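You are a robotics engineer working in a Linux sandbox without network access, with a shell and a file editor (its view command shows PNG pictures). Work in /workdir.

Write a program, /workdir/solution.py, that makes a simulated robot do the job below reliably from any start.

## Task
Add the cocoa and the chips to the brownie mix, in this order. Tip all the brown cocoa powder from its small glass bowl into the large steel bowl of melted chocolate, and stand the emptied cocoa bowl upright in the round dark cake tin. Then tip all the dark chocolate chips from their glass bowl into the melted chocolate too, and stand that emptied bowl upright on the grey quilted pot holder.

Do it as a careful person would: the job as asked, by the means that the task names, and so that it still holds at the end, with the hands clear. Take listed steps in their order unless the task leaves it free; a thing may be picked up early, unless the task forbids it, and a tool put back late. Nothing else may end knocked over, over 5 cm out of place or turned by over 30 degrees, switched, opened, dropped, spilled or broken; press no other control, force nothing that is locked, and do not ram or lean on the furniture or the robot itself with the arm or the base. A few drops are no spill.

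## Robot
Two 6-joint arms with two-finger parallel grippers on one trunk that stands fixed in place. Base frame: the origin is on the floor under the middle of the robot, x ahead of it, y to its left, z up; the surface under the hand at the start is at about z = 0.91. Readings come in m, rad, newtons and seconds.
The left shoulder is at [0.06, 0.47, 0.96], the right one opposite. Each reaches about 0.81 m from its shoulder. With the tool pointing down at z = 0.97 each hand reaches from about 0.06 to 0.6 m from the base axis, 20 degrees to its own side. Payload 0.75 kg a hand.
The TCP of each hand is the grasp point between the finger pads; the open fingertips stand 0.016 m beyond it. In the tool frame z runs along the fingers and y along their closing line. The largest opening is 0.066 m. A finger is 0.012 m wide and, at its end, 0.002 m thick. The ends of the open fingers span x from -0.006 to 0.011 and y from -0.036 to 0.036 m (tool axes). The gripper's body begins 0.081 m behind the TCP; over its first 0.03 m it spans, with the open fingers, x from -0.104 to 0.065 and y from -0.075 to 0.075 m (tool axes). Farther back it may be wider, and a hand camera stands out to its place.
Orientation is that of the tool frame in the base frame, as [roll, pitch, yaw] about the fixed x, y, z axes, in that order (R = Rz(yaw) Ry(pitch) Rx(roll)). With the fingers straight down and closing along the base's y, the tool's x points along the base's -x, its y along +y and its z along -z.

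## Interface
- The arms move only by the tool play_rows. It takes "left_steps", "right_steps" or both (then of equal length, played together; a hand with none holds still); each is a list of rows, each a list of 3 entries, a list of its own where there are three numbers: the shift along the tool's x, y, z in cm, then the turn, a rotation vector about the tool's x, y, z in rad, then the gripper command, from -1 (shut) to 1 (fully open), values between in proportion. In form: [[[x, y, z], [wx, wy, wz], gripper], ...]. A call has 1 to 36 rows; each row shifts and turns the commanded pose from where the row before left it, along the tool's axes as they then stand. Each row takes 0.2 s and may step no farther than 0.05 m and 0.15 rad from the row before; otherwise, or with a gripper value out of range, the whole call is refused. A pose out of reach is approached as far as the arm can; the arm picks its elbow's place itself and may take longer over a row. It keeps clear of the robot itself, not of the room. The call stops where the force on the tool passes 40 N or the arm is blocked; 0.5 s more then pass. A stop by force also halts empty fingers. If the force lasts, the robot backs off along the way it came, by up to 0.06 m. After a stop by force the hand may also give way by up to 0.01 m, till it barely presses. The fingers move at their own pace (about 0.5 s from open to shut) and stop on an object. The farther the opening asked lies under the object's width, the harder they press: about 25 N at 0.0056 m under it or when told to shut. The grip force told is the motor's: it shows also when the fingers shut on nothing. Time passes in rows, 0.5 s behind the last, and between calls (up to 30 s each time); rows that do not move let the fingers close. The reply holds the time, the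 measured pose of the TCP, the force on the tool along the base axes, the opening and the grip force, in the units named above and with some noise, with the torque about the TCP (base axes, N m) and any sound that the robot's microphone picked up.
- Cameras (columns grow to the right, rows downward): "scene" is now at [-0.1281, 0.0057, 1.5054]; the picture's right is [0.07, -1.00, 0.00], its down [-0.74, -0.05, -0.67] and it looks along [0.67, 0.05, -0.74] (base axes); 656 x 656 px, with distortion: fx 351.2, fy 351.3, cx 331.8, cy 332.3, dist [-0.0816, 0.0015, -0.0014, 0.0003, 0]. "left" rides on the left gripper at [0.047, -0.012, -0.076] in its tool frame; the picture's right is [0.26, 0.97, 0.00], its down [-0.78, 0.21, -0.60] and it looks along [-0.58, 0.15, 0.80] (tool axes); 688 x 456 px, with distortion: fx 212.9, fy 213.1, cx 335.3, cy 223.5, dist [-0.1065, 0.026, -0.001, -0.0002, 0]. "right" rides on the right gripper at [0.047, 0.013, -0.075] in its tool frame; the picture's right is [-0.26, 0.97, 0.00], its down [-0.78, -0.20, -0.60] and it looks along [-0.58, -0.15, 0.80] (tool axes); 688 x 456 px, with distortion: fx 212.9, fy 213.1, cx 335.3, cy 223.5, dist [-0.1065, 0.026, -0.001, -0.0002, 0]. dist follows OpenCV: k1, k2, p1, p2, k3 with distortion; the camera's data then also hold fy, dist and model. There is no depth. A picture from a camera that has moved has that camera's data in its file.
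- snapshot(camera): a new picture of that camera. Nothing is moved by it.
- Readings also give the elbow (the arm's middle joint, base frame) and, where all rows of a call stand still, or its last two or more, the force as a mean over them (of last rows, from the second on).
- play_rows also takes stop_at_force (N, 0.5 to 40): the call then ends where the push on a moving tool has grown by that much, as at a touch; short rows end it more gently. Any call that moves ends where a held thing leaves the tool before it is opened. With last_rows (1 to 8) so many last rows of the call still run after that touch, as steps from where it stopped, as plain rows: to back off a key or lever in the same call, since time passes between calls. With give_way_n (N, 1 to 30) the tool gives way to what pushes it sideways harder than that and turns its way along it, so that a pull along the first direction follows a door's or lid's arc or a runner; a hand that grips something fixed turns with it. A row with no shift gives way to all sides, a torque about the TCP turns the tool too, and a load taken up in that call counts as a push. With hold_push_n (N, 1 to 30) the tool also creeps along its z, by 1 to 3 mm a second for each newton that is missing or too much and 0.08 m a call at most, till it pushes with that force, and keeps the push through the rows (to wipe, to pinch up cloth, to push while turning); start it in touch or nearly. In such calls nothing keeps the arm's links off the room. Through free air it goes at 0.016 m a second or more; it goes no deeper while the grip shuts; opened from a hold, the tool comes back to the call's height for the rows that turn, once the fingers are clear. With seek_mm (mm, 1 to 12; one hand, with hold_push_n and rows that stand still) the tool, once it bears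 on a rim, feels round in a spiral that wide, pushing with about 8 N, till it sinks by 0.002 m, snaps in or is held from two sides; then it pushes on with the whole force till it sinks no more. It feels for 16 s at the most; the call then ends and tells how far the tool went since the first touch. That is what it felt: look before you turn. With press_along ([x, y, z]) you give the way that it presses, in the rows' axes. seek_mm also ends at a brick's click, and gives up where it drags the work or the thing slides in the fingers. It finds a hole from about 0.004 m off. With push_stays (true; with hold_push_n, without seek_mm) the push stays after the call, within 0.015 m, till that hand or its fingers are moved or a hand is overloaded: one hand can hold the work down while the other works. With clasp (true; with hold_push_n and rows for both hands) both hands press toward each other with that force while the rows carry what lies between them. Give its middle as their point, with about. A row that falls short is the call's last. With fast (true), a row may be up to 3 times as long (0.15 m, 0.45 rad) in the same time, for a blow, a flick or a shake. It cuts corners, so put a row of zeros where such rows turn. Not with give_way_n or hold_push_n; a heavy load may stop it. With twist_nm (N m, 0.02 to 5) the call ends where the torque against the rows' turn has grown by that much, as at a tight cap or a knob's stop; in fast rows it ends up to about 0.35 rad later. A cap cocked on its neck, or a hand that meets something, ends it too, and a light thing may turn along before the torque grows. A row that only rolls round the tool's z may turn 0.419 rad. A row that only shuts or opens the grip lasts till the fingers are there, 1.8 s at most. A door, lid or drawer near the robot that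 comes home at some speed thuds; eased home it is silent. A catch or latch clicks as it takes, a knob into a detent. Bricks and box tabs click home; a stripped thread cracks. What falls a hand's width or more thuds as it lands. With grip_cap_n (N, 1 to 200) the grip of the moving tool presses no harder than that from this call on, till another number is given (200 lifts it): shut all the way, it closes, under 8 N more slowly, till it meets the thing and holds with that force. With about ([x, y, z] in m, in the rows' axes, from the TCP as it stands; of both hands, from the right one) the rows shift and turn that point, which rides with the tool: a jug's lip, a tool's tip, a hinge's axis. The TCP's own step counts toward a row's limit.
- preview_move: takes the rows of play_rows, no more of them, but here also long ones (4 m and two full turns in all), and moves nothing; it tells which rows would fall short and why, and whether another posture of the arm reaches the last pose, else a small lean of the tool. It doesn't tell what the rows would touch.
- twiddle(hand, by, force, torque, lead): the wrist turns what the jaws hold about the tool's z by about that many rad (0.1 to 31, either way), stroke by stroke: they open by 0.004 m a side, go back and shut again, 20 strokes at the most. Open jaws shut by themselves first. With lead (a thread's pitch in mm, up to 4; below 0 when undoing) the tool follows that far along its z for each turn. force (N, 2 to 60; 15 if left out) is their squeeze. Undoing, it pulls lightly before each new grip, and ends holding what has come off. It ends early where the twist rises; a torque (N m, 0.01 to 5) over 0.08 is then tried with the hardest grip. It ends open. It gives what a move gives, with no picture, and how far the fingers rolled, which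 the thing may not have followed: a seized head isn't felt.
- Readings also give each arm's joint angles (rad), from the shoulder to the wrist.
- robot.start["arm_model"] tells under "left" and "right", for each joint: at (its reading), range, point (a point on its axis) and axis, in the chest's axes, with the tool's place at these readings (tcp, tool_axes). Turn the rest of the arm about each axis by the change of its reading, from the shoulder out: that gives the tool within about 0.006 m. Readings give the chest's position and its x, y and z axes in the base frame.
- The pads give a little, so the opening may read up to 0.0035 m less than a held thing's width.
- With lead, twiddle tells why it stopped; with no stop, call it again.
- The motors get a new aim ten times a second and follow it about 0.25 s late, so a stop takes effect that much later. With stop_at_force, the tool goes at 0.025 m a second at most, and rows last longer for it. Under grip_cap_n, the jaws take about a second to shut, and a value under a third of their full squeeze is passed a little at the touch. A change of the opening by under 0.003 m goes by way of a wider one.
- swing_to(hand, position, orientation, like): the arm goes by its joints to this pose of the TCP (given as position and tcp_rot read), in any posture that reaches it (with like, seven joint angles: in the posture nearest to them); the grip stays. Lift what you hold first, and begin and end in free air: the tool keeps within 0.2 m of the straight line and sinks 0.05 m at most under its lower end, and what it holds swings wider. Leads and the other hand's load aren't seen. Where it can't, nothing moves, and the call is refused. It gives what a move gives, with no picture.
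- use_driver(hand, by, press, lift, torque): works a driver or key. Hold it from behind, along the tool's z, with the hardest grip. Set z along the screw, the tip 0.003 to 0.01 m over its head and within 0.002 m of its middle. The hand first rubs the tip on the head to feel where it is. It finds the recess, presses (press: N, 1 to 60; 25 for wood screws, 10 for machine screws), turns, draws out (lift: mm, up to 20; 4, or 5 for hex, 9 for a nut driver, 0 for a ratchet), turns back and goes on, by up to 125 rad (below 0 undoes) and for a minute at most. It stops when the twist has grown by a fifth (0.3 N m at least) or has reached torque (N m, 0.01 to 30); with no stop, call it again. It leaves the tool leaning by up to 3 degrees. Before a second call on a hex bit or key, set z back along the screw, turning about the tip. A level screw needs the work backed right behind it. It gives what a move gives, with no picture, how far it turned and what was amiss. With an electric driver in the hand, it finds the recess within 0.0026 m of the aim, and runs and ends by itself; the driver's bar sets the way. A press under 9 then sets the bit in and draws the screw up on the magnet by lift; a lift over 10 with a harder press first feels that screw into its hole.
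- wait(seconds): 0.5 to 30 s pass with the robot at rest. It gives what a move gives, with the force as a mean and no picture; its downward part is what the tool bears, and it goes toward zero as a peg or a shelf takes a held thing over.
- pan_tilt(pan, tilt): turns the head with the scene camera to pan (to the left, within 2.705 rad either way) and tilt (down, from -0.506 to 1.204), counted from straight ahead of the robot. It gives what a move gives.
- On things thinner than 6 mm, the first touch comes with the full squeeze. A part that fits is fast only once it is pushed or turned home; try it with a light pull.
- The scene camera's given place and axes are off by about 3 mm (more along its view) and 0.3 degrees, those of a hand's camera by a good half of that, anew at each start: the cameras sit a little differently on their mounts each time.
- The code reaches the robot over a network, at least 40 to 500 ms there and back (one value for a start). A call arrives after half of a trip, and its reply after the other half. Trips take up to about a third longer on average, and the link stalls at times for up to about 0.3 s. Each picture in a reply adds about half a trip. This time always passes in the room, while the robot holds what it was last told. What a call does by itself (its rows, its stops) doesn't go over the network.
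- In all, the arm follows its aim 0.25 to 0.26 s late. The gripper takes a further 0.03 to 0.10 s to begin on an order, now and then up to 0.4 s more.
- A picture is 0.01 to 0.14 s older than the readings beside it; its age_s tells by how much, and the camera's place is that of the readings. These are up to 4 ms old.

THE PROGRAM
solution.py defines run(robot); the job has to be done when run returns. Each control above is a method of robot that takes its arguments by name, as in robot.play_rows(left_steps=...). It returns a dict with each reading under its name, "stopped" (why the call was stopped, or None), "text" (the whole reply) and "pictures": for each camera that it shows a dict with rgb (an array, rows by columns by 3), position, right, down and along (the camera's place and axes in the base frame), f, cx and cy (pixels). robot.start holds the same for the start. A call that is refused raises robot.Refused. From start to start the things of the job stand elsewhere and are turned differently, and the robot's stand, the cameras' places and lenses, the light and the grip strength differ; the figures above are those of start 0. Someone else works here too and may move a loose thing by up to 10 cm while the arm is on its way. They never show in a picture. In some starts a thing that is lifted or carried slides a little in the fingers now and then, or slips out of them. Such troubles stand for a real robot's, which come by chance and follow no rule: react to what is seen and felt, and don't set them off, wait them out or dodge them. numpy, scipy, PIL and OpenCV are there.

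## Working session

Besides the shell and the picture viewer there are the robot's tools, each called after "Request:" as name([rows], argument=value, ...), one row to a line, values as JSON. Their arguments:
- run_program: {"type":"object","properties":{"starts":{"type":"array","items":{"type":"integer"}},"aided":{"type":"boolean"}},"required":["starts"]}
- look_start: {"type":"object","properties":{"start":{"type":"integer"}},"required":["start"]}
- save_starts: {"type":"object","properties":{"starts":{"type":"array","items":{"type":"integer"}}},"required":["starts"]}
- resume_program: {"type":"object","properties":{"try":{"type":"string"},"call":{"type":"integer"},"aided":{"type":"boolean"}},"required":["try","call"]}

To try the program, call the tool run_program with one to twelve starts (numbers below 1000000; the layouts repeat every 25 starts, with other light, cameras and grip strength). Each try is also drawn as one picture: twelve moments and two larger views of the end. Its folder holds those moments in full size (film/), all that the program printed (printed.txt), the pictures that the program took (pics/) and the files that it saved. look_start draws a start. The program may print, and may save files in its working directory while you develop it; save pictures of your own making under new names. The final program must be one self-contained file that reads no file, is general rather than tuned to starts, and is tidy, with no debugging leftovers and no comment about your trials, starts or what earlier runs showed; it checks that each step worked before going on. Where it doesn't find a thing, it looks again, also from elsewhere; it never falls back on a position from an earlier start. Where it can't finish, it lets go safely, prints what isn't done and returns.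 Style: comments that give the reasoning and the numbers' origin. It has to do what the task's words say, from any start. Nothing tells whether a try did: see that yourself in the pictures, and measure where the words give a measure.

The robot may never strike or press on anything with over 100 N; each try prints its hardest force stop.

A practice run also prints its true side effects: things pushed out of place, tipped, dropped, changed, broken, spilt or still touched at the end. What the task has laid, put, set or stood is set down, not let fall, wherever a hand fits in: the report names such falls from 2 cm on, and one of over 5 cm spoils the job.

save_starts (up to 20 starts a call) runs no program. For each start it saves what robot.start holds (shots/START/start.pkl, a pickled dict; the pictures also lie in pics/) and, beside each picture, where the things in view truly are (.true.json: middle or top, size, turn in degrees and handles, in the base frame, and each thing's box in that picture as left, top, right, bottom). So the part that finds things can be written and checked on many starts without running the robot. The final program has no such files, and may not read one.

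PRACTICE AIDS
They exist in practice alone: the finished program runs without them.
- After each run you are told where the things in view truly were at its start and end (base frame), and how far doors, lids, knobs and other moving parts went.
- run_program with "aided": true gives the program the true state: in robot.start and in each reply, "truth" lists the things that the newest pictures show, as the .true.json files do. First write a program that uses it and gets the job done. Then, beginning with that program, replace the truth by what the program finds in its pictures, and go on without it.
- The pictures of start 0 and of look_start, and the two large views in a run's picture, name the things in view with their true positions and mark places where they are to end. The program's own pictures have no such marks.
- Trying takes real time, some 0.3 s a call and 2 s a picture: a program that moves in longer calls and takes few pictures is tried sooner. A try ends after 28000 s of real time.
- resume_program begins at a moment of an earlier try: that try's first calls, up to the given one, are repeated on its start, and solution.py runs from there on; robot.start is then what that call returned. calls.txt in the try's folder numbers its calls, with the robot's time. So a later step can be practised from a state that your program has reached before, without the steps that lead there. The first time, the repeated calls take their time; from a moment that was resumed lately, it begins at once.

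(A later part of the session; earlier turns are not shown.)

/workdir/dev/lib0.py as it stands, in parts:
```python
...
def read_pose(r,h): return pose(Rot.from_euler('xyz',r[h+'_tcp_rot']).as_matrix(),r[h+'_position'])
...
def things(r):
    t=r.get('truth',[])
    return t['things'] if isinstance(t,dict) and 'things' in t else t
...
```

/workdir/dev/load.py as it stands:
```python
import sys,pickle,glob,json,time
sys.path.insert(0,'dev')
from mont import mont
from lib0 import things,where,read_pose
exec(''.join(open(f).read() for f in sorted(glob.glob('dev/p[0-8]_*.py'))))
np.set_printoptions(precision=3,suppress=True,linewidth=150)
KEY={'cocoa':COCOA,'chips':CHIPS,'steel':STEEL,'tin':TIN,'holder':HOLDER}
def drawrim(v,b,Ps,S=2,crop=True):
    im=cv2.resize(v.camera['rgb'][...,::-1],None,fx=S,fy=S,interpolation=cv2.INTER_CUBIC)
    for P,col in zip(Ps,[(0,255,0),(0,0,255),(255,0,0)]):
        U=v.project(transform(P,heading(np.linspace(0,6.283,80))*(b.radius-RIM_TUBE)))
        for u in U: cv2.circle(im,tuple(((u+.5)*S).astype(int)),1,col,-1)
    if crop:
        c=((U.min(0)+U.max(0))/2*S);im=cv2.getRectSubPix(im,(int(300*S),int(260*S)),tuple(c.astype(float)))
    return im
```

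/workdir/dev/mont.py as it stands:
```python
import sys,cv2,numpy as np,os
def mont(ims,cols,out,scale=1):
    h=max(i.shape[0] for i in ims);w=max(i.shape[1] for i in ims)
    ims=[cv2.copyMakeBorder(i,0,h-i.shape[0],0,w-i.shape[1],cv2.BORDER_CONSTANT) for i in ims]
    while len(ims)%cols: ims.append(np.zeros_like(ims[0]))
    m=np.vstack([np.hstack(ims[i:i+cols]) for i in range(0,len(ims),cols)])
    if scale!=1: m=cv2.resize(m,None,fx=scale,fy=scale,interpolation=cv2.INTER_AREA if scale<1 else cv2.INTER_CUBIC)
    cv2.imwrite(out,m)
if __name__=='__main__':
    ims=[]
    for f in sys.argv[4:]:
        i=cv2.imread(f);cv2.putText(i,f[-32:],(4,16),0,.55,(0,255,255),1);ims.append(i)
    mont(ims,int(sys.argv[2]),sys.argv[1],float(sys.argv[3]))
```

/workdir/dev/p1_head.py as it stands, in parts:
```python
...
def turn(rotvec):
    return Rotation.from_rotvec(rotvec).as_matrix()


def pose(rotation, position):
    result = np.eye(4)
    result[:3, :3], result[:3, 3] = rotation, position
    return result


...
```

```bash
cd /workdir; cat > dev/show.py <<'EOF'
exec(open('dev/load.py').read())
log=pickle.load(open(sys.argv[1]+'/log.pkl','rb'))
lo,hi=(int(sys.argv[2]),int(sys.argv[3])) if len(sys.argv)>2 else (0,999)
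cmd={h:read_pose(log[0][2],h) for h in('left','right')};h='right';t=0
for i,(n,kw,r) in enumerate(log):
    s=''
    if n=='play_rows':
        h='left' if 'left_steps' in kw else 'right'
        for d,w,g in kw[h+'_steps']: cmd[h]=cmd[h]@pose(turn(w),np.array(d)/100)
        M=read_pose(r,h)
        s=f"{h[0]} {len(kw[h+'_steps'])}r dt {r['t']-t:.1f} {M[:3,3]} e{((M[:3,3]-cmd[h][:3,3])*1e3).round()} F{r[h+'_force']} w{r[h+'_width']}";t=r['t']
        if r['stopped']: cmd[h]=M;s+=' '+r['stopped'][:70]
        s+=' '.join(f'{k}={v}' for k,v in r.items() if not k.startswith(('left','right','chest','head')) and k not in ('t','text','truth','pictures','stopped'))
    else:
        s=n+' '+str(kw)
        for o in things(r):
            if ('cocoa' if h=='right' else 'chips') in o['name']: s+=f" {o['centre']} tilt {o['tilt']}"
    if lo<=i<=hi: print(i,s)
EOF
python3 dev/show.py runs/006_start7 0 25; python3 dev/show.py runs/006_start6 0 33
```

```text
0 start {} [0.431, -0.266, 0.938] tilt 0
1 r 15r dt 5.4 [ 0.428 -0.208  1.059] e[-4. -2. -5.] F[-13.8, -11.0, -6.7] w0.0401
2 snapshot {'camera': 'right'} [0.431, -0.266, 0.938] tilt 0
3 r 7r dt 2.5 [ 0.376 -0.295  0.996] e[1. 0. 4.] F[1.3, 2.0, 7.5] w0.0401
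4 snapshot {'camera': 'right'} [0.431, -0.266, 0.938] tilt 0
5 r 4r dt 2.1 [ 0.385 -0.291  0.956] e[-0.  1.  5.] F[0.9, 2.1, 7.7] w0.0401
6 snapshot {'camera': 'right'} [0.431, -0.266, 0.938] tilt 0
7 r 3r dt 1.7 [ 0.386 -0.291  0.954] e[-0.  0.  3.] F[-2.0, -1.2, 5.8] w0.0028
8 r 7r dt 2.1 [ 0.385 -0.286  1.092] e[  0.   2. -16.] F[0.6, -1.4, -12.1] w0.0028
9 snapshot {'camera': 'right'} [0.43, -0.262, 1.073] tilt 3
10 r 13r dt 3.6 [0.436 0.009 1.12 ] e[-1.  1. -5.] F[4.3, 4.0, 6.4] w0.0032
11 snapshot {'camera': 'scene'} [0.475, 0.039, 1.097] tilt 53
12 r 19r dt 5.1 [ 0.532 -0.038  1.172] e[ 1.  4. -7.] F[0.8, 1.7, 2.1] w0.0032
13 snapshot {'camera': 'right'} [0.528, 0.009, 1.139] tilt 125
14 r 5r dt 1.9 [ 0.537 -0.066  1.207] e[ 2.  3. -9.] F[-19.3, -9.2, -2.0] w0.0032
15 snapshot {'camera': 'right'} [0.529, -0.01, 1.19] tilt 144
16 snapshot {'camera': 'scene'} [0.529, -0.01, 1.19] tilt 144
17 r 6r dt 2.4 [ 0.538 -0.065  1.207] e[  2.   3. -10.] F[-23.4, -11.8, -2.6] w0.0032
18 snapshot {'camera': 'right'} [0.53, -0.011, 1.19] tilt 144
19 r 21r dt 4.4 [0.444 0.014 1.095] e[ 56.  46. -22.] F[-25.5, -20.0, -12.7] w0.0032 stopped in row 18 (right hand): the force on the tool passed its limitstops so far=1, the hardest at 40 N stopped in row 18 (right hand)=the force on the tool passed its limit at 40 N (the readings are from after the stop); the commanded pose is now the measured one
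20 snapshot {'camera': 'scene'} [0.481, 0.043, 1.07] tilt 53
21 snapshot {'camera': 'right'} [0.481, 0.043, 1.07] tilt 53
22 r 13r dt 3.7 [ 0.302 -0.47   1.147] e[  2.  -0. -11.] F[9.3, 0.2, 1.2] w0.0032stops so far=1, the hardest at 40 N
23 snapshot {'camera': 'scene'} [0.297, -0.516, 1.116] tilt 17
24 l 14r dt 3.9 [0.405 0.278 1.075] e[-2.  3.  1.] F[-11.2, 8.1, -5.0] w0.0402stops so far=1, the hardest at 40 N
25 snapshot {'camera': 'left'} [0.397, 0.331, 0.943] tilt 0
0 start {} [0.324, -0.355, 0.938] tilt 0
1 r 14r dt 5.3 [ 0.335 -0.306  1.068] e[ 0. -2.  4.] F[1.2, -1.1, 5.7] w0.04
2 snapshot {'camera': 'right'} [0.324, -0.355, 0.938] tilt 0
3 r 7r dt 3.1 [ 0.273 -0.383  1.001] e[ 0. -1.  5.] F[-1.0, 1.2, 6.8] w0.04
4 snapshot {'camera': 'right'} [0.324, -0.355, 0.938] tilt 0
5 r 5r dt 2.9 [ 0.277 -0.377  0.96 ] e[ 1. -1.  4.] F[-0.3, -2.1, 8.1] w0.04
6 snapshot {'camera': 'right'} [0.324, -0.355, 0.938] tilt 0
7 r 3r dt 2.4 [ 0.277 -0.377  0.958] e[ 1. -0.  3.] F[-0.6, -1.8, 10.6] w0.0027
8 r 7r dt 2.3 [ 0.282 -0.375  1.104] e[-2. -1. -3.] F[-8.0, -4.2, -11.5] w0.0032
9 snapshot {'camera': 'right'} [0.331, -0.361, 1.082] tilt 3
10 r 15r dt 4.8 [ 0.377 -0.061  1.101] e[  4.   4. -24.] F[17.3, 12.3, 1.8] w0.0027
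11 snapshot {'camera': 'scene'} [0.417, -0.035, 1.073] tilt 55
12 r 19r dt 5.6 [ 0.431 -0.14   1.178] e[-2.  4. -1.] F[1.6, 2.1, 5.1] w0.0027
13 snapshot {'camera': 'right'} [0.432, -0.097, 1.153] tilt 128
14 r 5r dt 2.5 [ 0.438 -0.169  1.212] e[ 1.  1. -5.] F[-13.4, -4.9, -0.9] w0.0027
15 snapshot {'camera': 'right'} [0.435, -0.12, 1.203] tilt 146
16 snapshot {'camera': 'scene'} [0.435, -0.12, 1.203] tilt 146
17 r 6r dt 3.1 [ 0.439 -0.169  1.211] e[ 1.  1. -5.] F[-5.1, -2.3, -0.6] w0.0027
18 snapshot {'camera': 'right'} [0.436, -0.12, 1.203] tilt 146
19 r 21r dt 5.7 [ 0.349 -0.068  1.112] e[-0. -1. -5.] F[-13.4, -16.3, -13.8] w0.0027
20 r 8r dt 2.4 [ 0.287 -0.37   1.105] e[ 3.  4. -3.] F[9.7, 4.6, 5.3] w0.0027
21 snapshot {'camera': 'right'} [0.336, -0.357, 1.081] tilt 3
22 r 5r dt 2.7 [ 0.479 -0.374  1.105] e[-3.  1. -2.] F[-15.1, -2.3, -12.2] w0.0027
23 snapshot {'camera': 'right'} [0.531, -0.363, 1.082] tilt 2
24 snapshot {'camera': 'scene'} [0.531, -0.363, 1.083] tilt 2
25 r 7r dt 3.5 [ 0.5   -0.372  0.984] e[-0.  1.  3.] F[1.5, 0.4, 6.1] w0.0027
26 snapshot {'camera': 'right'} [0.551, -0.363, 0.96] tilt 2
27 r 12r dt 3.2 [ 0.499 -0.372  0.963] e[-1.  1. 28.] F[-10.8, -0.4, -4.5] w0.0027 stopped in row 8 (right hand): the force on the tool changed by as mucstopped in row 8 (right hand)=the force on the tool changed by as much as was asked; the commanded pose now lies on the row's line, as far along as the tool got
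28 snapshot {'camera': 'right'} [0.55, -0.362, 0.942] tilt 1
29 r 3r dt 2.2 [ 0.498 -0.373  0.965] e[-1. -1.  1.] F[-8.4, -1.3, -2.9] w0.0219
30 r 7r dt 2.3 [ 0.499 -0.373  1.084] e[-2.  0.  3.] F[-16.0, -3.5, -9.3] w0.0219
31 snapshot {'camera': 'right'} [0.55, -0.362, 0.942] tilt 0
32 r 14r dt 4.3 [ 0.306 -0.469  1.161] e[6. 2. 2.] F[11.9, 1.5, 8.5] w0.0219
33 snapshot {'camera': 'scene'} [0.55, -0.362, 0.942] tilt 0
```

```bash
cd /workdir; ls runs/006_start7/pics/*.png | xargs -n1 basename | tr '\n' ' '; python3 - <<'EOF'
import cv2,sys,glob
sys.path.insert(0,'dev')
from mont import mont
f=sorted(glob.glob('runs/006_start7/pics/*scene.png'))[1:4]
ims=[cv2.resize(cv2.imread(x)[230:480,230:610],None,fx=1.8,fy=1.8,interpolation=cv2.INTER_CUBIC) for x in f]
ims+=[cv2.imread(x) for x in sorted(glob.glob('runs/006_start7/pics/*right.png'))[6:9]]
mont(ims,2,'view/m.png')
EOF
```

```text
000_left.png 000_right.png 000_scene.png 003_right.png 005_right.png 007_right.png 011_right.png 014_scene.png 016_right.png 019_right.png 020_scene.png 022_right.png 025_scene.png 026_right.png 028_scene.png 030_left.png 033_left.png 035_left.png 039_left.png 041_scene.png 044_left.png 046_left.png 047_scene.png 049_left.png 053_left.png 056_left.png 057_scene.png 059_left.png 061_left.png 065_left.png 068_scene.png 
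```

View /workdir/view/m.png

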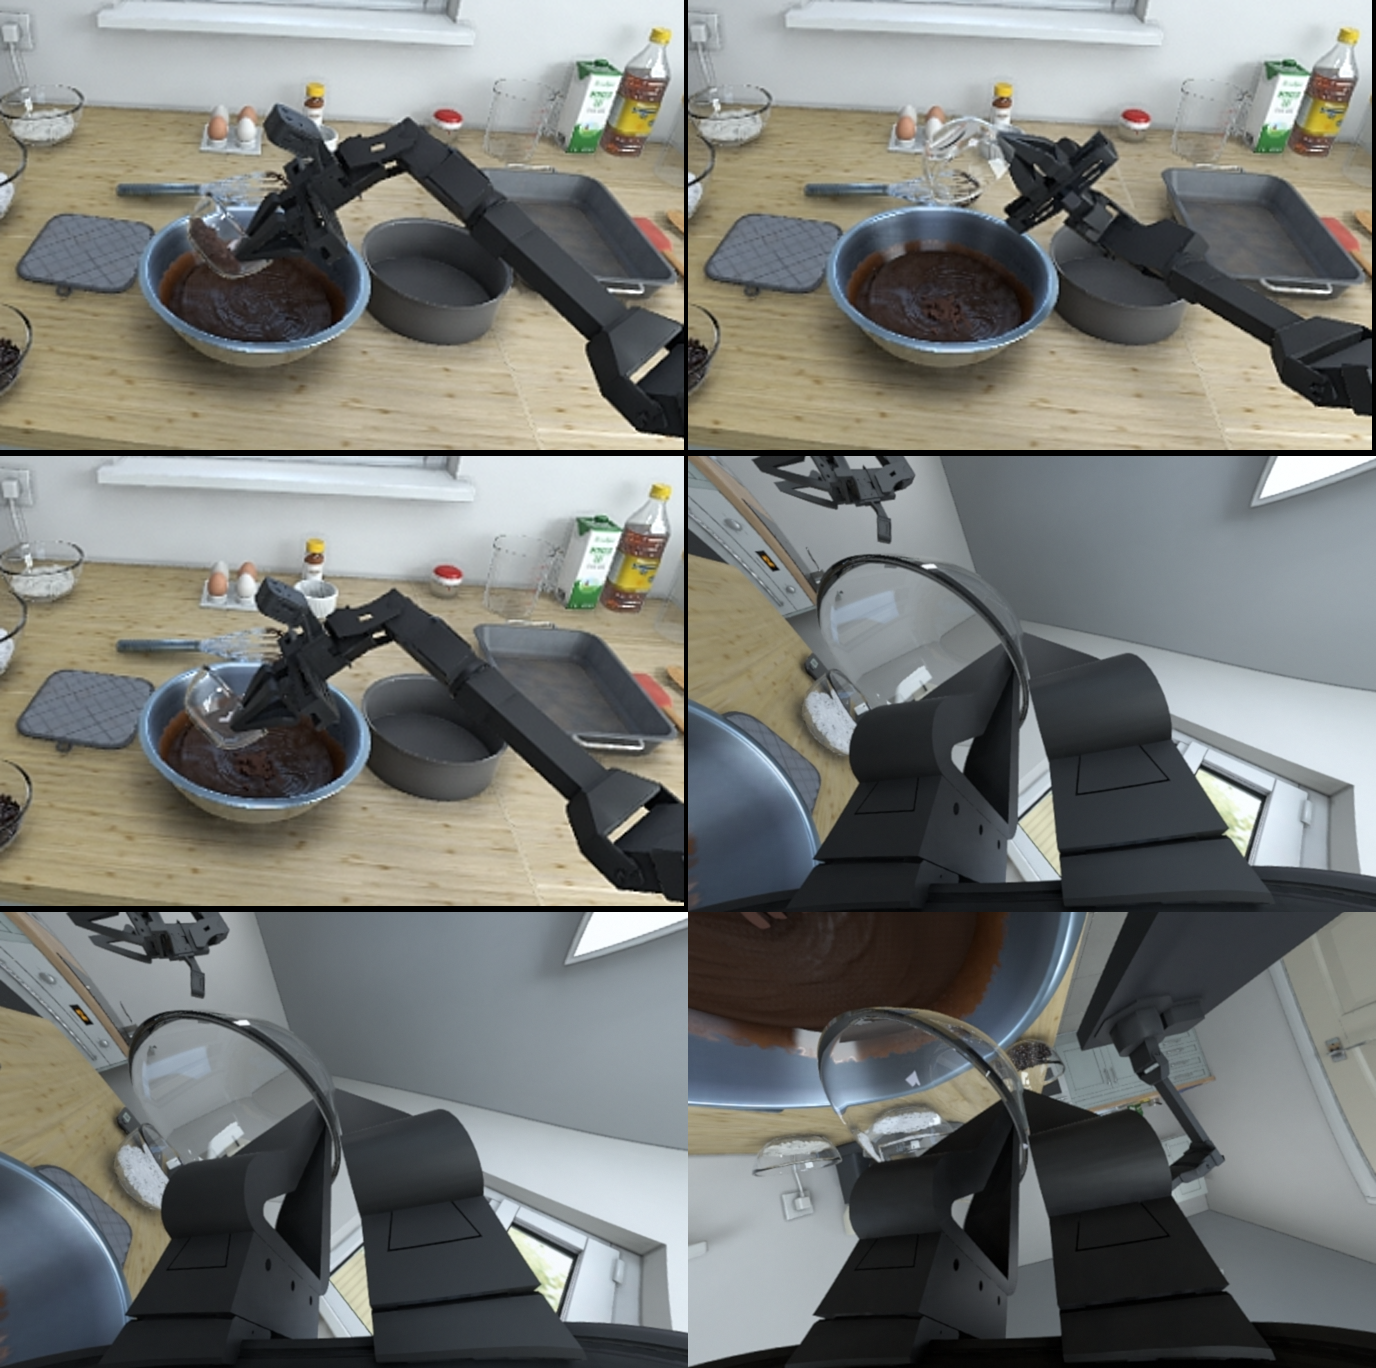

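```bash
cd /workdir; cat dev/p1_head.py dev/p2_vision.py dev/p3_arm.py
```

```text
"""Tip the cocoa, then the chips, into the steel bowl and put the emptied glass bowls away.

Both glass bowls are wider than the gripper opens, so each is pinched by its rim.
The head camera finds the things by outline and colour, and finds each of them again
just before it is used, because someone may have moved it. The hand camera measures
the rim relative to the fingers, which takes the error of the arm's readings out of
the grasp. Lengths are in metres, and poses are 4 x 4 matrices in the base frame. A
bowl's frame lies in the middle of its rim, with z out of the mouth and x towards the
pinched spot.
"""
from dataclasses import dataclass

import cv2
import numpy as np
from scipy.spatial.transform import Rotation

X, Y, Z = np.eye(3)
COUNTER_Z = 0.91                    # given with the task


@dataclass(frozen=True)
class Thing:
    """Measured size and looks of a thing; colours are those of View.colours."""
    name: str
    radius: float                   # of its upper edge; half the side of a square
    corner: float                   # radius of that edge's corners: all of it, if round
    height: float
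    patch_radius: float             # a disc about its axis that shows its colour
    patch_height: float
    colour: tuple
    tolerance: tuple                # about three times the colour's spread


COCOA = Thing("cocoa bowl", 0.056, 0.056, 0.056, 0.028, 0.020,
              (-0.66, 0.23, 0.14), (0.50, 0.13, 0.13))
CHIPS = Thing("chips bowl", 0.0695, 0.0695, 0.066, 0.038, 0.020,
              (-1.25, 0.0, 0.26), (0.70, 0.11, 0.15))
STEEL = Thing("steel bowl", 0.150, 0.150, 0.106, 0.080, 0.050,
              (-1.00, 0.10, 0.22), (0.50, 0.17, 0.20))
TIN = Thing("cake tin", 0.103, 0.103, 0.075, 0.090, 0.075,
            (-0.97, -0.11, 0.29), (0.65, 0.07, 0.10))
HOLDER = Thing("pot holder", 0.090, 0.030, 0.012, 0.075, 0.010,
               (-0.30, -0.14, 0.33), (0.35, 0.07, 0.10))

RIM_TUBE = 0.002                    # half the thickness of the glass
WALL_LEAN = np.radians(15)          # of both glass bowls' walls, just under the rim


class Trouble(Exception):
    """A step did not work and the job cannot go on."""


# ---------------------------------------------------------------- geometry

def unit(v):
    return v / np.linalg.norm(v, axis=-1, keepdims=True)


def heading(angle):
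    """Level unit vector(s) at that angle from x."""
    return np.stack([np.cos(angle), np.sin(angle), np.zeros_like(angle, float)], axis=-1)


def bearing(v):
    return np.arctan2(v[1], v[0])


def turn(rotvec):
    return Rotation.from_rotvec(rotvec).as_matrix()


def pose(rotation, position):
    result = np.eye(4)
    result[:3, :3], result[:3, 3] = rotation, position
    return result


def shifted(frame, by):
    return pose(frame[:3, :3], frame[:3, 3] + by)


def transform(frame, points):
    return points @ frame[:3, :3].T + frame[:3, 3]


def angle_between(a, b):
    return np.arccos(np.clip(unit(a) @ unit(b), -1, 1))


# ---------------------------------------------------------------- seeing

CELL = 0.002                        # of the top views: about a pixel of the head camera
COUNTER_AREA = ((0.10, 0.95), (-0.80, 0.80))    # all that the arms reach, and a margin


def blur(image, sigma):
    return cv2.GaussianBlur(image, (0, 0), sigma)


def correlate(image, kernel):
    return cv2.filter2D(image.astype(np.float32), -1, kernel.astype(np.float32),
                        borderType=cv2.BORDER_CONSTANT)


def area_about(centre, half):
    return [(c - half, c + half) for c in centre[:2]]


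def grid(area, z):
    x, y = np.meshgrid(*(np.arange(*span, CELL) for span in area), indexing="ij")
    return np.stack([x, y, np.full_like(x, z)], axis=-1)


def edge_distance(radius, corner, yaw=0.0):
    """Kernel with each cell's signed distance from a rounded square (or a circle)."""
    cells = int(radius * (1 if corner == radius else 1.35) / CELL) + 5
    u, v = np.mgrid[-cells:cells + 1, -cells:cells + 1] * CELL
    c, s = np.cos(yaw), np.sin(yaw)
    a, b = np.abs(c * u + s * v) - radius + corner, np.abs(c * v - s * u) - radius + corner
    return np.hypot(np.maximum(a, 0), np.maximum(b, 0)) - corner


class View:
    """One picture, with the geometry of its camera."""

    def __init__(self, picture):
        self.camera = picture
        self.position = np.asarray(picture["position"], float)
        self.axes = np.array([picture[key] for key in ("right", "down", "along")], float)
        # Logarithms turn exposure and colour cast into offsets; the 8 tames dark grain.
        self.log_rgb = np.log(picture["rgb"].astype(np.float32) + 8)

    def project(self, points):
        """Pixels of points; those behind or far beside the lens fall outside the picture."""
        cam = self.camera
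        local = (points - self.position) @ self.axes.T
        depth = np.maximum(local[..., 2], 0.3 * np.linalg.norm(local[..., :2], axis=-1) + 1e-6)
        x, y = local[..., 0] / depth, local[..., 1] / depth
        k1, k2, p1, p2, k3 = cam["dist"]
        r2 = x * x + y * y
        gain = 1 + r2 * (k1 + r2 * (k2 + r2 * k3))
        u = x * gain + 2 * p1 * x * y + p2 * (r2 + 2 * x * x)
        v = y * gain + p1 * (r2 + 2 * y * y) + 2 * p2 * x * y
        return np.stack([cam["cx"] + cam["f"] * u, cam["cy"] + cam["fy"] * v], axis=-1)

    def sample(self, image, points):
        """The image's values at a 2-D array of points; zero outside the picture."""
        return cv2.remap(image, self.project(points).astype(np.float32), None, cv2.INTER_LINEAR)

    def colours(self, points):
        """Brightness, redness and blueness of each pixel, relative to the wooden counter.

        The wood is the yellowest third of what shows at these points. Colours measured
        against it hardly change with the light or the camera.
        """
        seen = self.sample(self.log_rgb, points).reshape(-1, 3)
        yellow = np.exp(seen[:, 1]) - np.exp(seen[:, 2])
        if yellow.max() > 0:
            seen = seen[yellow >= np.percentile(yellow[yellow > 0], 70)]
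        red, green, blue = cv2.split(self.log_rgb - np.median(seen, axis=0))
        return cv2.merge([green, red - green, blue - green])

    def match(self, thing, area):
        """Best place for the thing on the counter, and the shares of outline and colour seen.

        The picture is laid on the level plane of the thing's upper edge, where that edge
        has its true shape and size. An edge counts by its direction, not by its contrast,
        so glass is found like steel, and a hidden part only costs its share.
        """
        colours = self.colours(grid(area, COUNTER_Z))
        places = grid(area, COUNTER_Z + thing.height - RIM_TUBE)
        top = blur(self.sample(colours, places), 0.7) * np.float32([1, 2, 2])
        du, dv = np.gradient(top, axis=(0, 1))
        uu, uv, vv = (blur((a * b).sum(axis=2), 0.8) for a, b in ((du, du), (du, dv), (dv, dv)))
        strength = uu + vv + 0.04 ** 2          # the wood's grain stays under 0.04 a cell
        outline = np.full(strength.shape, -1.0)
        for yaw in [0] if thing.corner == thing.radius else np.radians(np.arange(0, 90, 3)):
            distance = edge_distance(thing.radius, thing.corner, yaw) + RIM_TUBE
            weight = np.exp(-0.5 * (distance / CELL) ** 2)
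            weight /= weight.sum()
            twice = 2 * np.arctan2(*np.gradient(distance)[::-1])
            outline = np.maximum(outline, correlate((uu - vv) / strength, weight * np.cos(twice))
                                 + correlate(2 * uv / strength, weight * np.sin(twice)))

        patch = blur(self.sample(colours, grid(area, COUNTER_Z + thing.patch_height)), 1.5)
        disc = edge_distance(thing.patch_radius, thing.patch_radius) < 0
        colour = correlate((np.abs(patch - thing.colour) < thing.tolerance).all(axis=2),
                           disc / disc.sum())
        best = np.unravel_index(np.argmax(outline * (0.2 + colour)), outline.shape)
        return np.append(places[best][:2], COUNTER_Z), outline[best], colour[best]

    def rim_scores(self, bowl, centres, rotations, pixels):
        """For many poses of a glass bowl: how well the picture shows its rim there.

        The rim is a thin tube. Its sharp edge is the one towards the air: the outer one
        where the wall is seen from inside, else the inner one. The glass beside that
        edge is darker than the background.
        """
        spokes = heading(np.linspace(0, 2 * np.pi, 96, endpoint=False))
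        outward = spokes @ rotations.transpose(0, 2, 1)
        mouth = rotations[:, None, :, 2]
        points = centres[:, None] + (bowl.radius - RIM_TUBE) * outward
        rays = points - self.position
        wall = outward * np.cos(WALL_LEAN) - mouth * np.sin(WALL_LEAN)
        to_air = unit(np.cross(rays, np.cross(mouth, outward)))
        to_air *= np.sign((wall * rays).sum(axis=-1, keepdims=True))
        step = pixels * np.linalg.norm(rays, axis=-1, keepdims=True) / self.camera["f"]
        image = blur(self.log_rgb[..., 1], 0.6 * pixels)
        air, glass = (self.sample(image, points + to_air * (RIM_TUBE + side * step))
                      for side in (1, -1))
        return np.maximum(np.tanh((air - glass) / 0.35), 0).mean(axis=1)


def fit_rim(bowl, sights, shift_spread, turn_spread):
    """Pose of a glass bowl as the last sight shows it, and the share of its rim seen there.

    A sight is (view, guessed pose of the bowl, pose of the tool). All guesses get the same
    shift and the same turn about the TCP, with the given spreads in tool axes. A cloud of
    these is narrowed round its best members while the pictures go from blurred to sharp.
    Straying from the guess costs a little, which settles what the pictures leave open.
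    """
    random = np.random.default_rng(0)
    cloud = random.normal(size=(2000, 6))
    for pixels in np.geomspace(3.5, 1.0, 16):
        cost = 0.003 * (cloud ** 2).sum(axis=1)
        for view, guess, tool in sights:
            axes, tcp = tool[:3, :3], tool[:3, 3]
            turns = turn(cloud[:, 3:] * turn_spread @ axes.T)
            centres = tcp + turns @ (guess[:3, 3] - tcp) + cloud[:, :3] * shift_spread @ axes.T
            rotations = turns @ guess[:3, :3]
            scores = view.rim_scores(bowl, centres, rotations, pixels)
            cost -= scores
        order = np.argsort(cost)
        elite = cloud[order[:40]]
        cloud = random.multivariate_normal(elite.mean(axis=0), 1.5 * np.cov(elite.T), 400)
    return pose(rotations[order[0]], centres[order[0]]), scores[order[0]]


# ---------------------------------------------------------------- moving

FULL_OPENING = 0.066
# Corners of the gripper's body (given with the task) and of the wrist behind it, in tool axes.
HAND_HULL = np.array([(x, y, z) for x in (-0.104, -0.02, 0.065) for y in (-0.075, 0, 0.075)
                      for z in (-0.081, -0.111)]
                     + [(x, y, -0.2) for x in (-0.03, 0.03) for y in (-0.03, 0.03)])


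class Setback(Exception):
    """A step went wrong in a way that a fresh look and a fresh grip may mend."""


class Arm:
    """One arm, moved by poses of its tool in the base frame."""

    def __init__(self, robot, name):
        self.robot, self.name = robot, name
        self.side = 1 if name == "right" else -1        # the left arm mirrors the right
        self.reply = robot.start
        self.home = self.aim = self.tool
        self.opening = FULL_OPENING
        model = robot.start["arm_model"][name]
        shoulder, elbow, wrist = (np.array(model["point"][i]) for i in (1, 3, 5))
        self.shoulder = shoulder + robot.start["chest position"]
        self.hand_length = np.linalg.norm(model["tcp"] - wrist)
        # 15 mm short of straight, the elbow still has 25 degrees to bend.
        self.reach = np.linalg.norm(elbow - shoulder) + np.linalg.norm(wrist - elbow) - 0.015

    def reading(self, key):
        return self.reply[f"{self.name}_{key}"]

    @property
    def tool(self):
        rotation = Rotation.from_euler("xyz", self.reading("tcp_rot"))
        return pose(rotation.as_matrix(), self.reading("position"))

    @property
    def holds_glass(self):
        """The glass reads 3 to 4 mm between the shut fingers."""
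        return self.opening == 0 and 0.0012 < self.reading("width") < 0.012

    def look(self):
        return View(self.robot.snapshot(camera=self.name)["pictures"][self.name])

    def wrist_from_shoulder(self, tool):
        return tool[:3, 3] - self.hand_length * tool[:3, 2] - self.shoulder

    def reaches(self, tool):
        return np.linalg.norm(self.wrist_from_shoulder(tool)) <= self.reach

    def drawn_into_reach(self, tool):
        """The pose, shifted level towards the shoulder as far as need be."""
        x, y, z = self.wrist_from_shoulder(tool)
        excess = np.hypot(x, y) - np.sqrt(max(self.reach ** 2 - z ** 2, 0))
        return shifted(tool, -max(excess, 0) * heading(bearing((x, y))))

    def rows_through(self, poses, step, angle):
        rows, last = [], self.aim
        grip = 2 * self.opening / FULL_OPENING - 1
        for goal in poses:
            shift = goal[:3, 3] - last[:3, 3]
            spin = Rotation.from_matrix(last[:3, :3].T @ goal[:3, :3]).as_rotvec()
            count = 1 + int(max(np.linalg.norm(shift) / step, np.linalg.norm(spin) / angle))
            for i in range(count):
                axes = last[:3, :3] @ turn(spin * i / count)
                rows.append([(100 * shift @ axes / count).tolist(), (spin / count).tolist(), grip])
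            last = goal
        return rows

    def try_move(self, *poses, step=0.04, angle=0.145, **options):
        """Go through the poses by at most step and angle a row; return why it stopped, if so."""
        rows = self.rows_through(poses, step, angle)
        for first in range(0, len(rows), 36):
            self.reply = self.robot.play_rows(**{f"{self.name}_steps": rows[first:first + 36]},
                                              **options)
            if self.reply["stopped"]:
                self.aim = self.tool
                return self.reply["stopped"]
        self.aim = poses[-1]
        return None

    def move(self, *poses, **options):
        """A move that should meet nothing and lose nothing."""
        held = self.holds_glass
        stopped = self.try_move(*poses, **options)
        if held and not self.holds_glass:
            raise Setback("the bowl slipped out of the fingers")
        if stopped:
            raise Setback(f"the {self.name} arm was stopped: {stopped}")

    def set_opening(self, opening):
        """Three still rows cover the fingers' delay and their half second of travel."""
        self.opening = opening
        self.try_move(*[self.aim] * 3)
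```

```bash
cd /workdir; cat dev/p4_job.py dev/p9_log.py dev/load.py dev/show.py; ls dev runs
```

```text
# ---------------------------------------------------------------- the job

# The steel bowl is the tallest thing on the way. The arm sags by up to 22 mm as it moves
# and reads up to 10 mm wrong, so whatever is told to stay above this level clears it.
SAFE_Z = COUNTER_Z + STEEL.height + 0.045
PINCH_DEPTH = 0.008                 # TCP under the rim: the fingertips stay above the contents

# The pour, in degrees. The contents begin to run at a tilt of about 80. LIP is the angle
# round the rim from the fingers to the lowest spot: pouring sideways reaches farthest, and
# rolling the hand on top later on keeps it clear of the steel bowl. MOUTH is the angle from
# the arm's direction to the way the mouth faces: it keeps the wrist bent and within its range.
POUR_TILT = (0, 55, 80, 105, 125, 160)
POUR_LIP = (95, 103, 128, 158, 172, 178)
POUR_MOUTH = (95, 106, 118, 127, 130, 130)
READY_TILT = 55                     # nothing runs out yet
FULL_TILT = 146


class Kitchen:
    """Where the things stand, by the head camera."""

    def __init__(self, robot):
        self.robot = robot
        self.view = View(robot.start["pictures"]["scene"])
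        self.places = {}

    def look(self):
        self.view = View(self.robot.snapshot(camera="scene")["pictures"]["scene"])

    def spot(self, thing):
        """Note where the newest picture shows the thing; False if it does not."""
        place, outline, colour = self.view.match(thing, COUNTER_AREA)
        # In plain view the things show over 0.45 of their outline and 0.7 of their colour.
        seen = outline > 0.3 and colour > 0.3
        if seen:
            self.places[thing] = place
        return seen

    def find(self, thing):
        """Spot the thing, turning the head to the counter's middle and ends if need be."""
        pans = [0.0, 0.4, -0.4]
        while not self.spot(thing):
            if not pans:
                raise Trouble(f"the {thing.name} is not to be seen")
            self.robot.pan_tilt(pan=pans.pop(0), tilt=0.75)
            self.look()


class Errand:
    """One arm empties one glass bowl into the steel bowl and stands it on its target."""

    def __init__(self, kitchen, arm, bowl, target, floor_height):
        self.kitchen, self.arm, self.bowl, self.target = kitchen, arm, bowl, target
        self.floor_z = COUNTER_Z + floor_height
        self.emptied = False
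        # The tool in the bowl's frame: fingers along the wall, one on either side of it.
        along = -np.cos(WALL_LEAN) * Z - np.sin(WALL_LEAN) * X
        across = arm.side * Y
        self.pinch = pose(np.column_stack([across, np.cross(along, across), along]),
                          (bowl.radius - RIM_TUBE) * X + PINCH_DEPTH * along)
        self.hold = self.pinch      # the same, as last measured in the hand
        # The glass from rim to foot, in shares of its radius and height.
        self.hull = np.array([bowl.radius * wide * spoke - bowl.height * deep * Z
                              for spoke in heading(np.radians(np.arange(0, 360, 15)))
                              for wide, deep in ((1, 0), (0.9, 0.4), (0.75, 0.75), (0.45, 1))])

    def upright(self, foot, azimuth):
        """Pose of the bowl with its foot there and the pinched spot towards the azimuth."""
        return pose(turn(azimuth * Z), foot + (self.bowl.height - RIM_TUBE) * Z)

    def carried(self, place, azimuth, foot_z=SAFE_Z):
        """Tool pose with the bowl over a place, leaning to the shoulder if it is too far."""
        bowl = self.upright(np.append(place[:2], foot_z), azimuth)
        axis = unit(np.cross(place - self.arm.shoulder, Z))
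        for lean in np.radians(np.arange(31)):
            tool = pose(turn(lean * axis) @ bowl[:3, :3], bowl[:3, 3]) @ self.hold
            if self.arm.reaches(tool):
                return tool
        raise Trouble("the place is out of reach")

    def best_azimuth(self, foot):
        """Side to hold a bowl that stands there by: the shoulder's, unless it is cramped."""
        nearest = bearing(self.arm.shoulder - foot)

        def merit(swing):
            tool = self.upright(foot, nearest + swing) @ self.hold
            points = transform(tool, HAND_HULL)
            room = 0.03                                  # more than this is no better
            for thing in (STEEL, TIN):
                offsets = points - self.kitchen.places[thing]
                beside = np.hypot(offsets[:, 0], offsets[:, 1]) - thing.radius
                room = min(room, np.maximum(beside, offsets[:, 2] - thing.height).min())
            excess = np.linalg.norm(self.arm.wrist_from_shoulder(tool)) - self.arm.reach
            return room - max(excess, 0) - 0.005 * abs(swing)

        return nearest + max(np.radians(np.arange(-60, 61, 5)), key=merit)

    def pick_up(self):
        arm, bowl = self.arm, self.bowl
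        self.hold = self.pinch
        place = self.kitchen.places[bowl]
        camera = transform(np.linalg.inv(arm.home), arm.robot.start["pictures"][arm.name]["position"])
        arm.opening = 0.04
        for _ in range(4):
            azimuth = self.best_azimuth(place)
            rim = self.upright(place, azimuth)
            grasp = rim @ self.pinch
            arm.move(shifted(grasp, rim[:3, 3] + 0.17 * Z - transform(grasp, camera)))
            above = arm.look()
            seen, outline, colour = above.match(bowl, area_about(place, 0.22))
            print("DBG above", seen, outline, colour, np.degrees(azimuth))
            if outline < 0.25 or colour < 0.3:
                raise Setback(f"the hand camera does not show the {bowl.name}")
            off, place = np.linalg.norm(seen - place), seen
            if off < 0.03:
                break
        guess = self.upright(place, azimuth)
        sights = [(above, guess, arm.tool)]
        rim, score = fit_rim(bowl, sights, 0.007, 0.02)
        print("DBG fit1", rim[:3, 3], np.degrees(rim[:2, 2]), score)
        grasp = pose(guess[:3, :3], rim[:3, 3]) @ self.pinch
        arm.move(shifted(grasp, -0.08 * grasp[:3, 2]), shifted(grasp, -0.04 * grasp[:3, 2]), step=0.025)
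        sights.append((arm.look(), guess, arm.tool))
        rim, score = fit_rim(bowl, sights, 0.007, 0.05)
        print("DBG fit2", rim[:3, 3], np.degrees(rim[:2, 2]), score)
        if score < 0.25:
            raise Setback(f"the {bowl.name} is no longer under the hand")
        grasp = rim @ self.pinch
        arm.move(shifted(grasp, -0.03 * grasp[:3, 2]), grasp, step=0.012)
        arm.look()  # DBG
        arm.set_opening(0)
        if not arm.holds_glass:
            raise Setback("the fingers missed the rim")
        self.kitchen.places[bowl] = place
        self.lifted = self.carried(place, azimuth)
        arm.move(shifted(grasp, 0.01 * Z), self.lifted, step=0.025)
        self.measure_hold()

    def measure_hold(self):
        view, tool = self.arm.look(), self.arm.tool
        rim, score = fit_rim(self.bowl, [(view, tool @ np.linalg.inv(self.pinch), tool)],
                             (0.003, 0.001, 0.004), (0.05, 0.08, 0.03))
        d = self.pinch @ np.linalg.inv(tool) @ rim
        print("DBG hold", d[:3, 3] * 1e3, np.degrees(d[:2, 2]), score)
        return view

    def pouring(self, tilt):
        """Tool pose with the bowl tilted over the middle of the steel bowl, as low as is safe."""
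        arm, steel = self.arm, self.kitchen.places[STEEL]
        lip, mouth = (arm.side * np.radians(np.interp(tilt, POUR_TILT, column))
                      for column in (POUR_LIP, POUR_MOUTH))
        facing = bearing(steel - arm.shoulder) - mouth
        rotation = turn(facing * Z) @ turn(np.radians(tilt) * Y) @ turn(-lip * Z)
        # What slides over the lip lands about 15 mm ahead of it.
        centre = steel - 0.015 * heading(facing) - self.bowl.radius * rotation @ heading(lip)
        bowl = pose(rotation, centre)
        tool = bowl @ self.hold
        lowest = min(transform(bowl, self.hull)[:, 2].min(), transform(tool, HAND_HULL)[:, 2].min())
        return arm.drawn_into_reach(shifted(tool, (SAFE_Z - lowest) * Z))

    def tilt_through(self, tilts):
        self.arm.move(*map(self.pouring, tilts))

    def pour(self):
        self.tilt_through([20, 38, READY_TILT])
        self.kitchen.look()
        print("DBG steel", self.kitchen.view.match(STEEL, COUNTER_AREA))
        self.kitchen.spot(STEEL)
        self.tilt_through(np.arange(READY_TILT, 131, 4))
        self.arm.look()  # DBG
        self.tilt_through([138, FULL_TILT, FULL_TILT, FULL_TILT])
        self.arm.look()  # DBG
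        self.kitchen.look()  # DBG
        self.tilt_through([FULL_TILT - 8, FULL_TILT] * 3)
        self.arm.look()  # DBG
        self.tilt_through([125, 105, 80, 55, 20])

    def put_down(self):
        arm, target = self.arm, self.target
        place = self.kitchen.places[target]
        for _ in range(4):
            azimuth = self.best_azimuth(np.append(place[:2], self.floor_z))
            arm.move(self.carried(place, azimuth))
            seen, outline, colour = arm.look().match(target, area_about(place, 0.26))
            print("DBG target", place, seen, outline, colour, np.degrees(azimuth))
            self.kitchen.look()  # DBG
            if outline < 0.2 or colour < 0.2:
                break
            off, place = np.linalg.norm(seen - place), seen
            if off < 0.035:
                break
        if target is TIN:
            place = place - 0.01 * heading(azimuth)
        arm.move(*[self.carried(place, azimuth, z) for z in np.linspace(SAFE_Z, self.floor_z + 0.02, 7)])
        arm.look()  # DBG
        touched = arm.try_move(self.carried(place, azimuth, self.floor_z - 0.025), step=0.004, stop_at_force=5)
        print("DBG touch", touched)
        arm.look()  # DBG
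        arm.set_opening(0.022)
        clear = shifted(arm.aim, -0.05 * arm.aim[:3, 2])
        arm.move(clear, self.carried(place, azimuth, self.floor_z + 0.12), step=0.02)
        arm.look()  # DBG

    def run(self):
        self.pick_up()
        self.pour()
        self.arm.move(self.lifted)
        self.measure_hold()
        self.put_down()
        self.arm.move(self.arm.home)
        self.kitchen.look()


def run(robot):
    kitchen = Kitchen(robot)
    for thing in (STEEL, TIN, HOLDER, COCOA, CHIPS):
        kitchen.find(thing)
    for errand in (Errand(kitchen, Arm(robot, "right"), COCOA, TIN, 0.004),
                   Errand(kitchen, Arm(robot, "left"), CHIPS, HOLDER, HOLDER.height)):
        try:
            kitchen.find(errand.bowl)
            errand.run()
        except Setback as e:
            print("SETBACK", e)
            kitchen.look(); errand.arm.look()
            errand.arm.try_move(errand.arm.home)
            kitchen.look()


# development wrapper: records every call
_run = run
def run(robot):
    import pickle
    np.set_printoptions(precision=3, suppress=True, linewidth=200)
    log = [('start', {}, robot.start)]
    class Proxy:
        start = robot.start
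        Refused = robot.Refused
        def __getattr__(self, n):
            def f(**kw):
                r = getattr(robot, n)(**kw)
                log.append((n, kw, r))
                return r
            return f
    try:
        _run(Proxy())
    finally:
        pickle.dump(log, open('log.pkl', 'wb'))
import sys,pickle,glob,json,time
sys.path.insert(0,'dev')
from mont import mont
from lib0 import things,where,read_pose
exec(''.join(open(f).read() for f in sorted(glob.glob('dev/p[0-8]_*.py'))))
np.set_printoptions(precision=3,suppress=True,linewidth=150)
KEY={'cocoa':COCOA,'chips':CHIPS,'steel':STEEL,'tin':TIN,'holder':HOLDER}
def drawrim(v,b,Ps,S=2,crop=True):
    im=cv2.resize(v.camera['rgb'][...,::-1],None,fx=S,fy=S,interpolation=cv2.INTER_CUBIC)
    for P,col in zip(Ps,[(0,255,0),(0,0,255),(255,0,0)]):
        U=v.project(transform(P,heading(np.linspace(0,6.283,80))*(b.radius-RIM_TUBE)))
        for u in U: cv2.circle(im,tuple(((u+.5)*S).astype(int)),1,col,-1)
    if crop:
        c=((U.min(0)+U.max(0))/2*S);im=cv2.getRectSubPix(im,(int(300*S),int(260*S)),tuple(c.astype(float)))
    return im
exec(open('dev/load.py').read())
log=pickle.load(open(sys.argv[1]+'/log.pkl','rb'))
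lo,hi=(int(sys.argv[2]),int(sys.argv[3])) if len(sys.argv)>2 else (0,999)
cmd={h:read_pose(log[0][2],h) for h in('left','right')};h='right';t=0
for i,(n,kw,r) in enumerate(log):
    s=''
    if n=='play_rows':
        h='left' if 'left_steps' in kw else 'right'
        for d,w,g in kw[h+'_steps']: cmd[h]=cmd[h]@pose(turn(w),np.array(d)/100)
        M=read_pose(r,h)
        s=f"{h[0]} {len(kw[h+'_steps'])}r dt {r['t']-t:.1f} {M[:3,3]} e{((M[:3,3]-cmd[h][:3,3])*1e3).round()} F{r[h+'_force']} w{r[h+'_width']}";t=r['t']
        if r['stopped']: cmd[h]=M;s+=' '+r['stopped'][:70]
        s+=' '.join(f'{k}={v}' for k,v in r.items() if not k.startswith(('left','right','chest','head')) and k not in ('t','text','truth','pictures','stopped'))
    else:
        s=n+' '+str(kw)
        for o in things(r):
            if ('cocoa' if h=='right' else 'chips') in o['name']: s+=f" {o['centre']} tilt {o['tilt']}"
    if lo<=i<=hi: print(i,s)
dev:
cam.py
e1.py
e2.py
kin.py
lib0.py
load.py
mont.py
p1_head.py
p2_vision.py
p3_arm.py
p4_job.py
p9_log.py
pour0.py
show.py
t1.py
t2.py
t3.py
t4.py
t5.py
t6.py
t7.py

runs:
002_start0
003_start3
006_start1
006_start2
006_start6
006_start7
```

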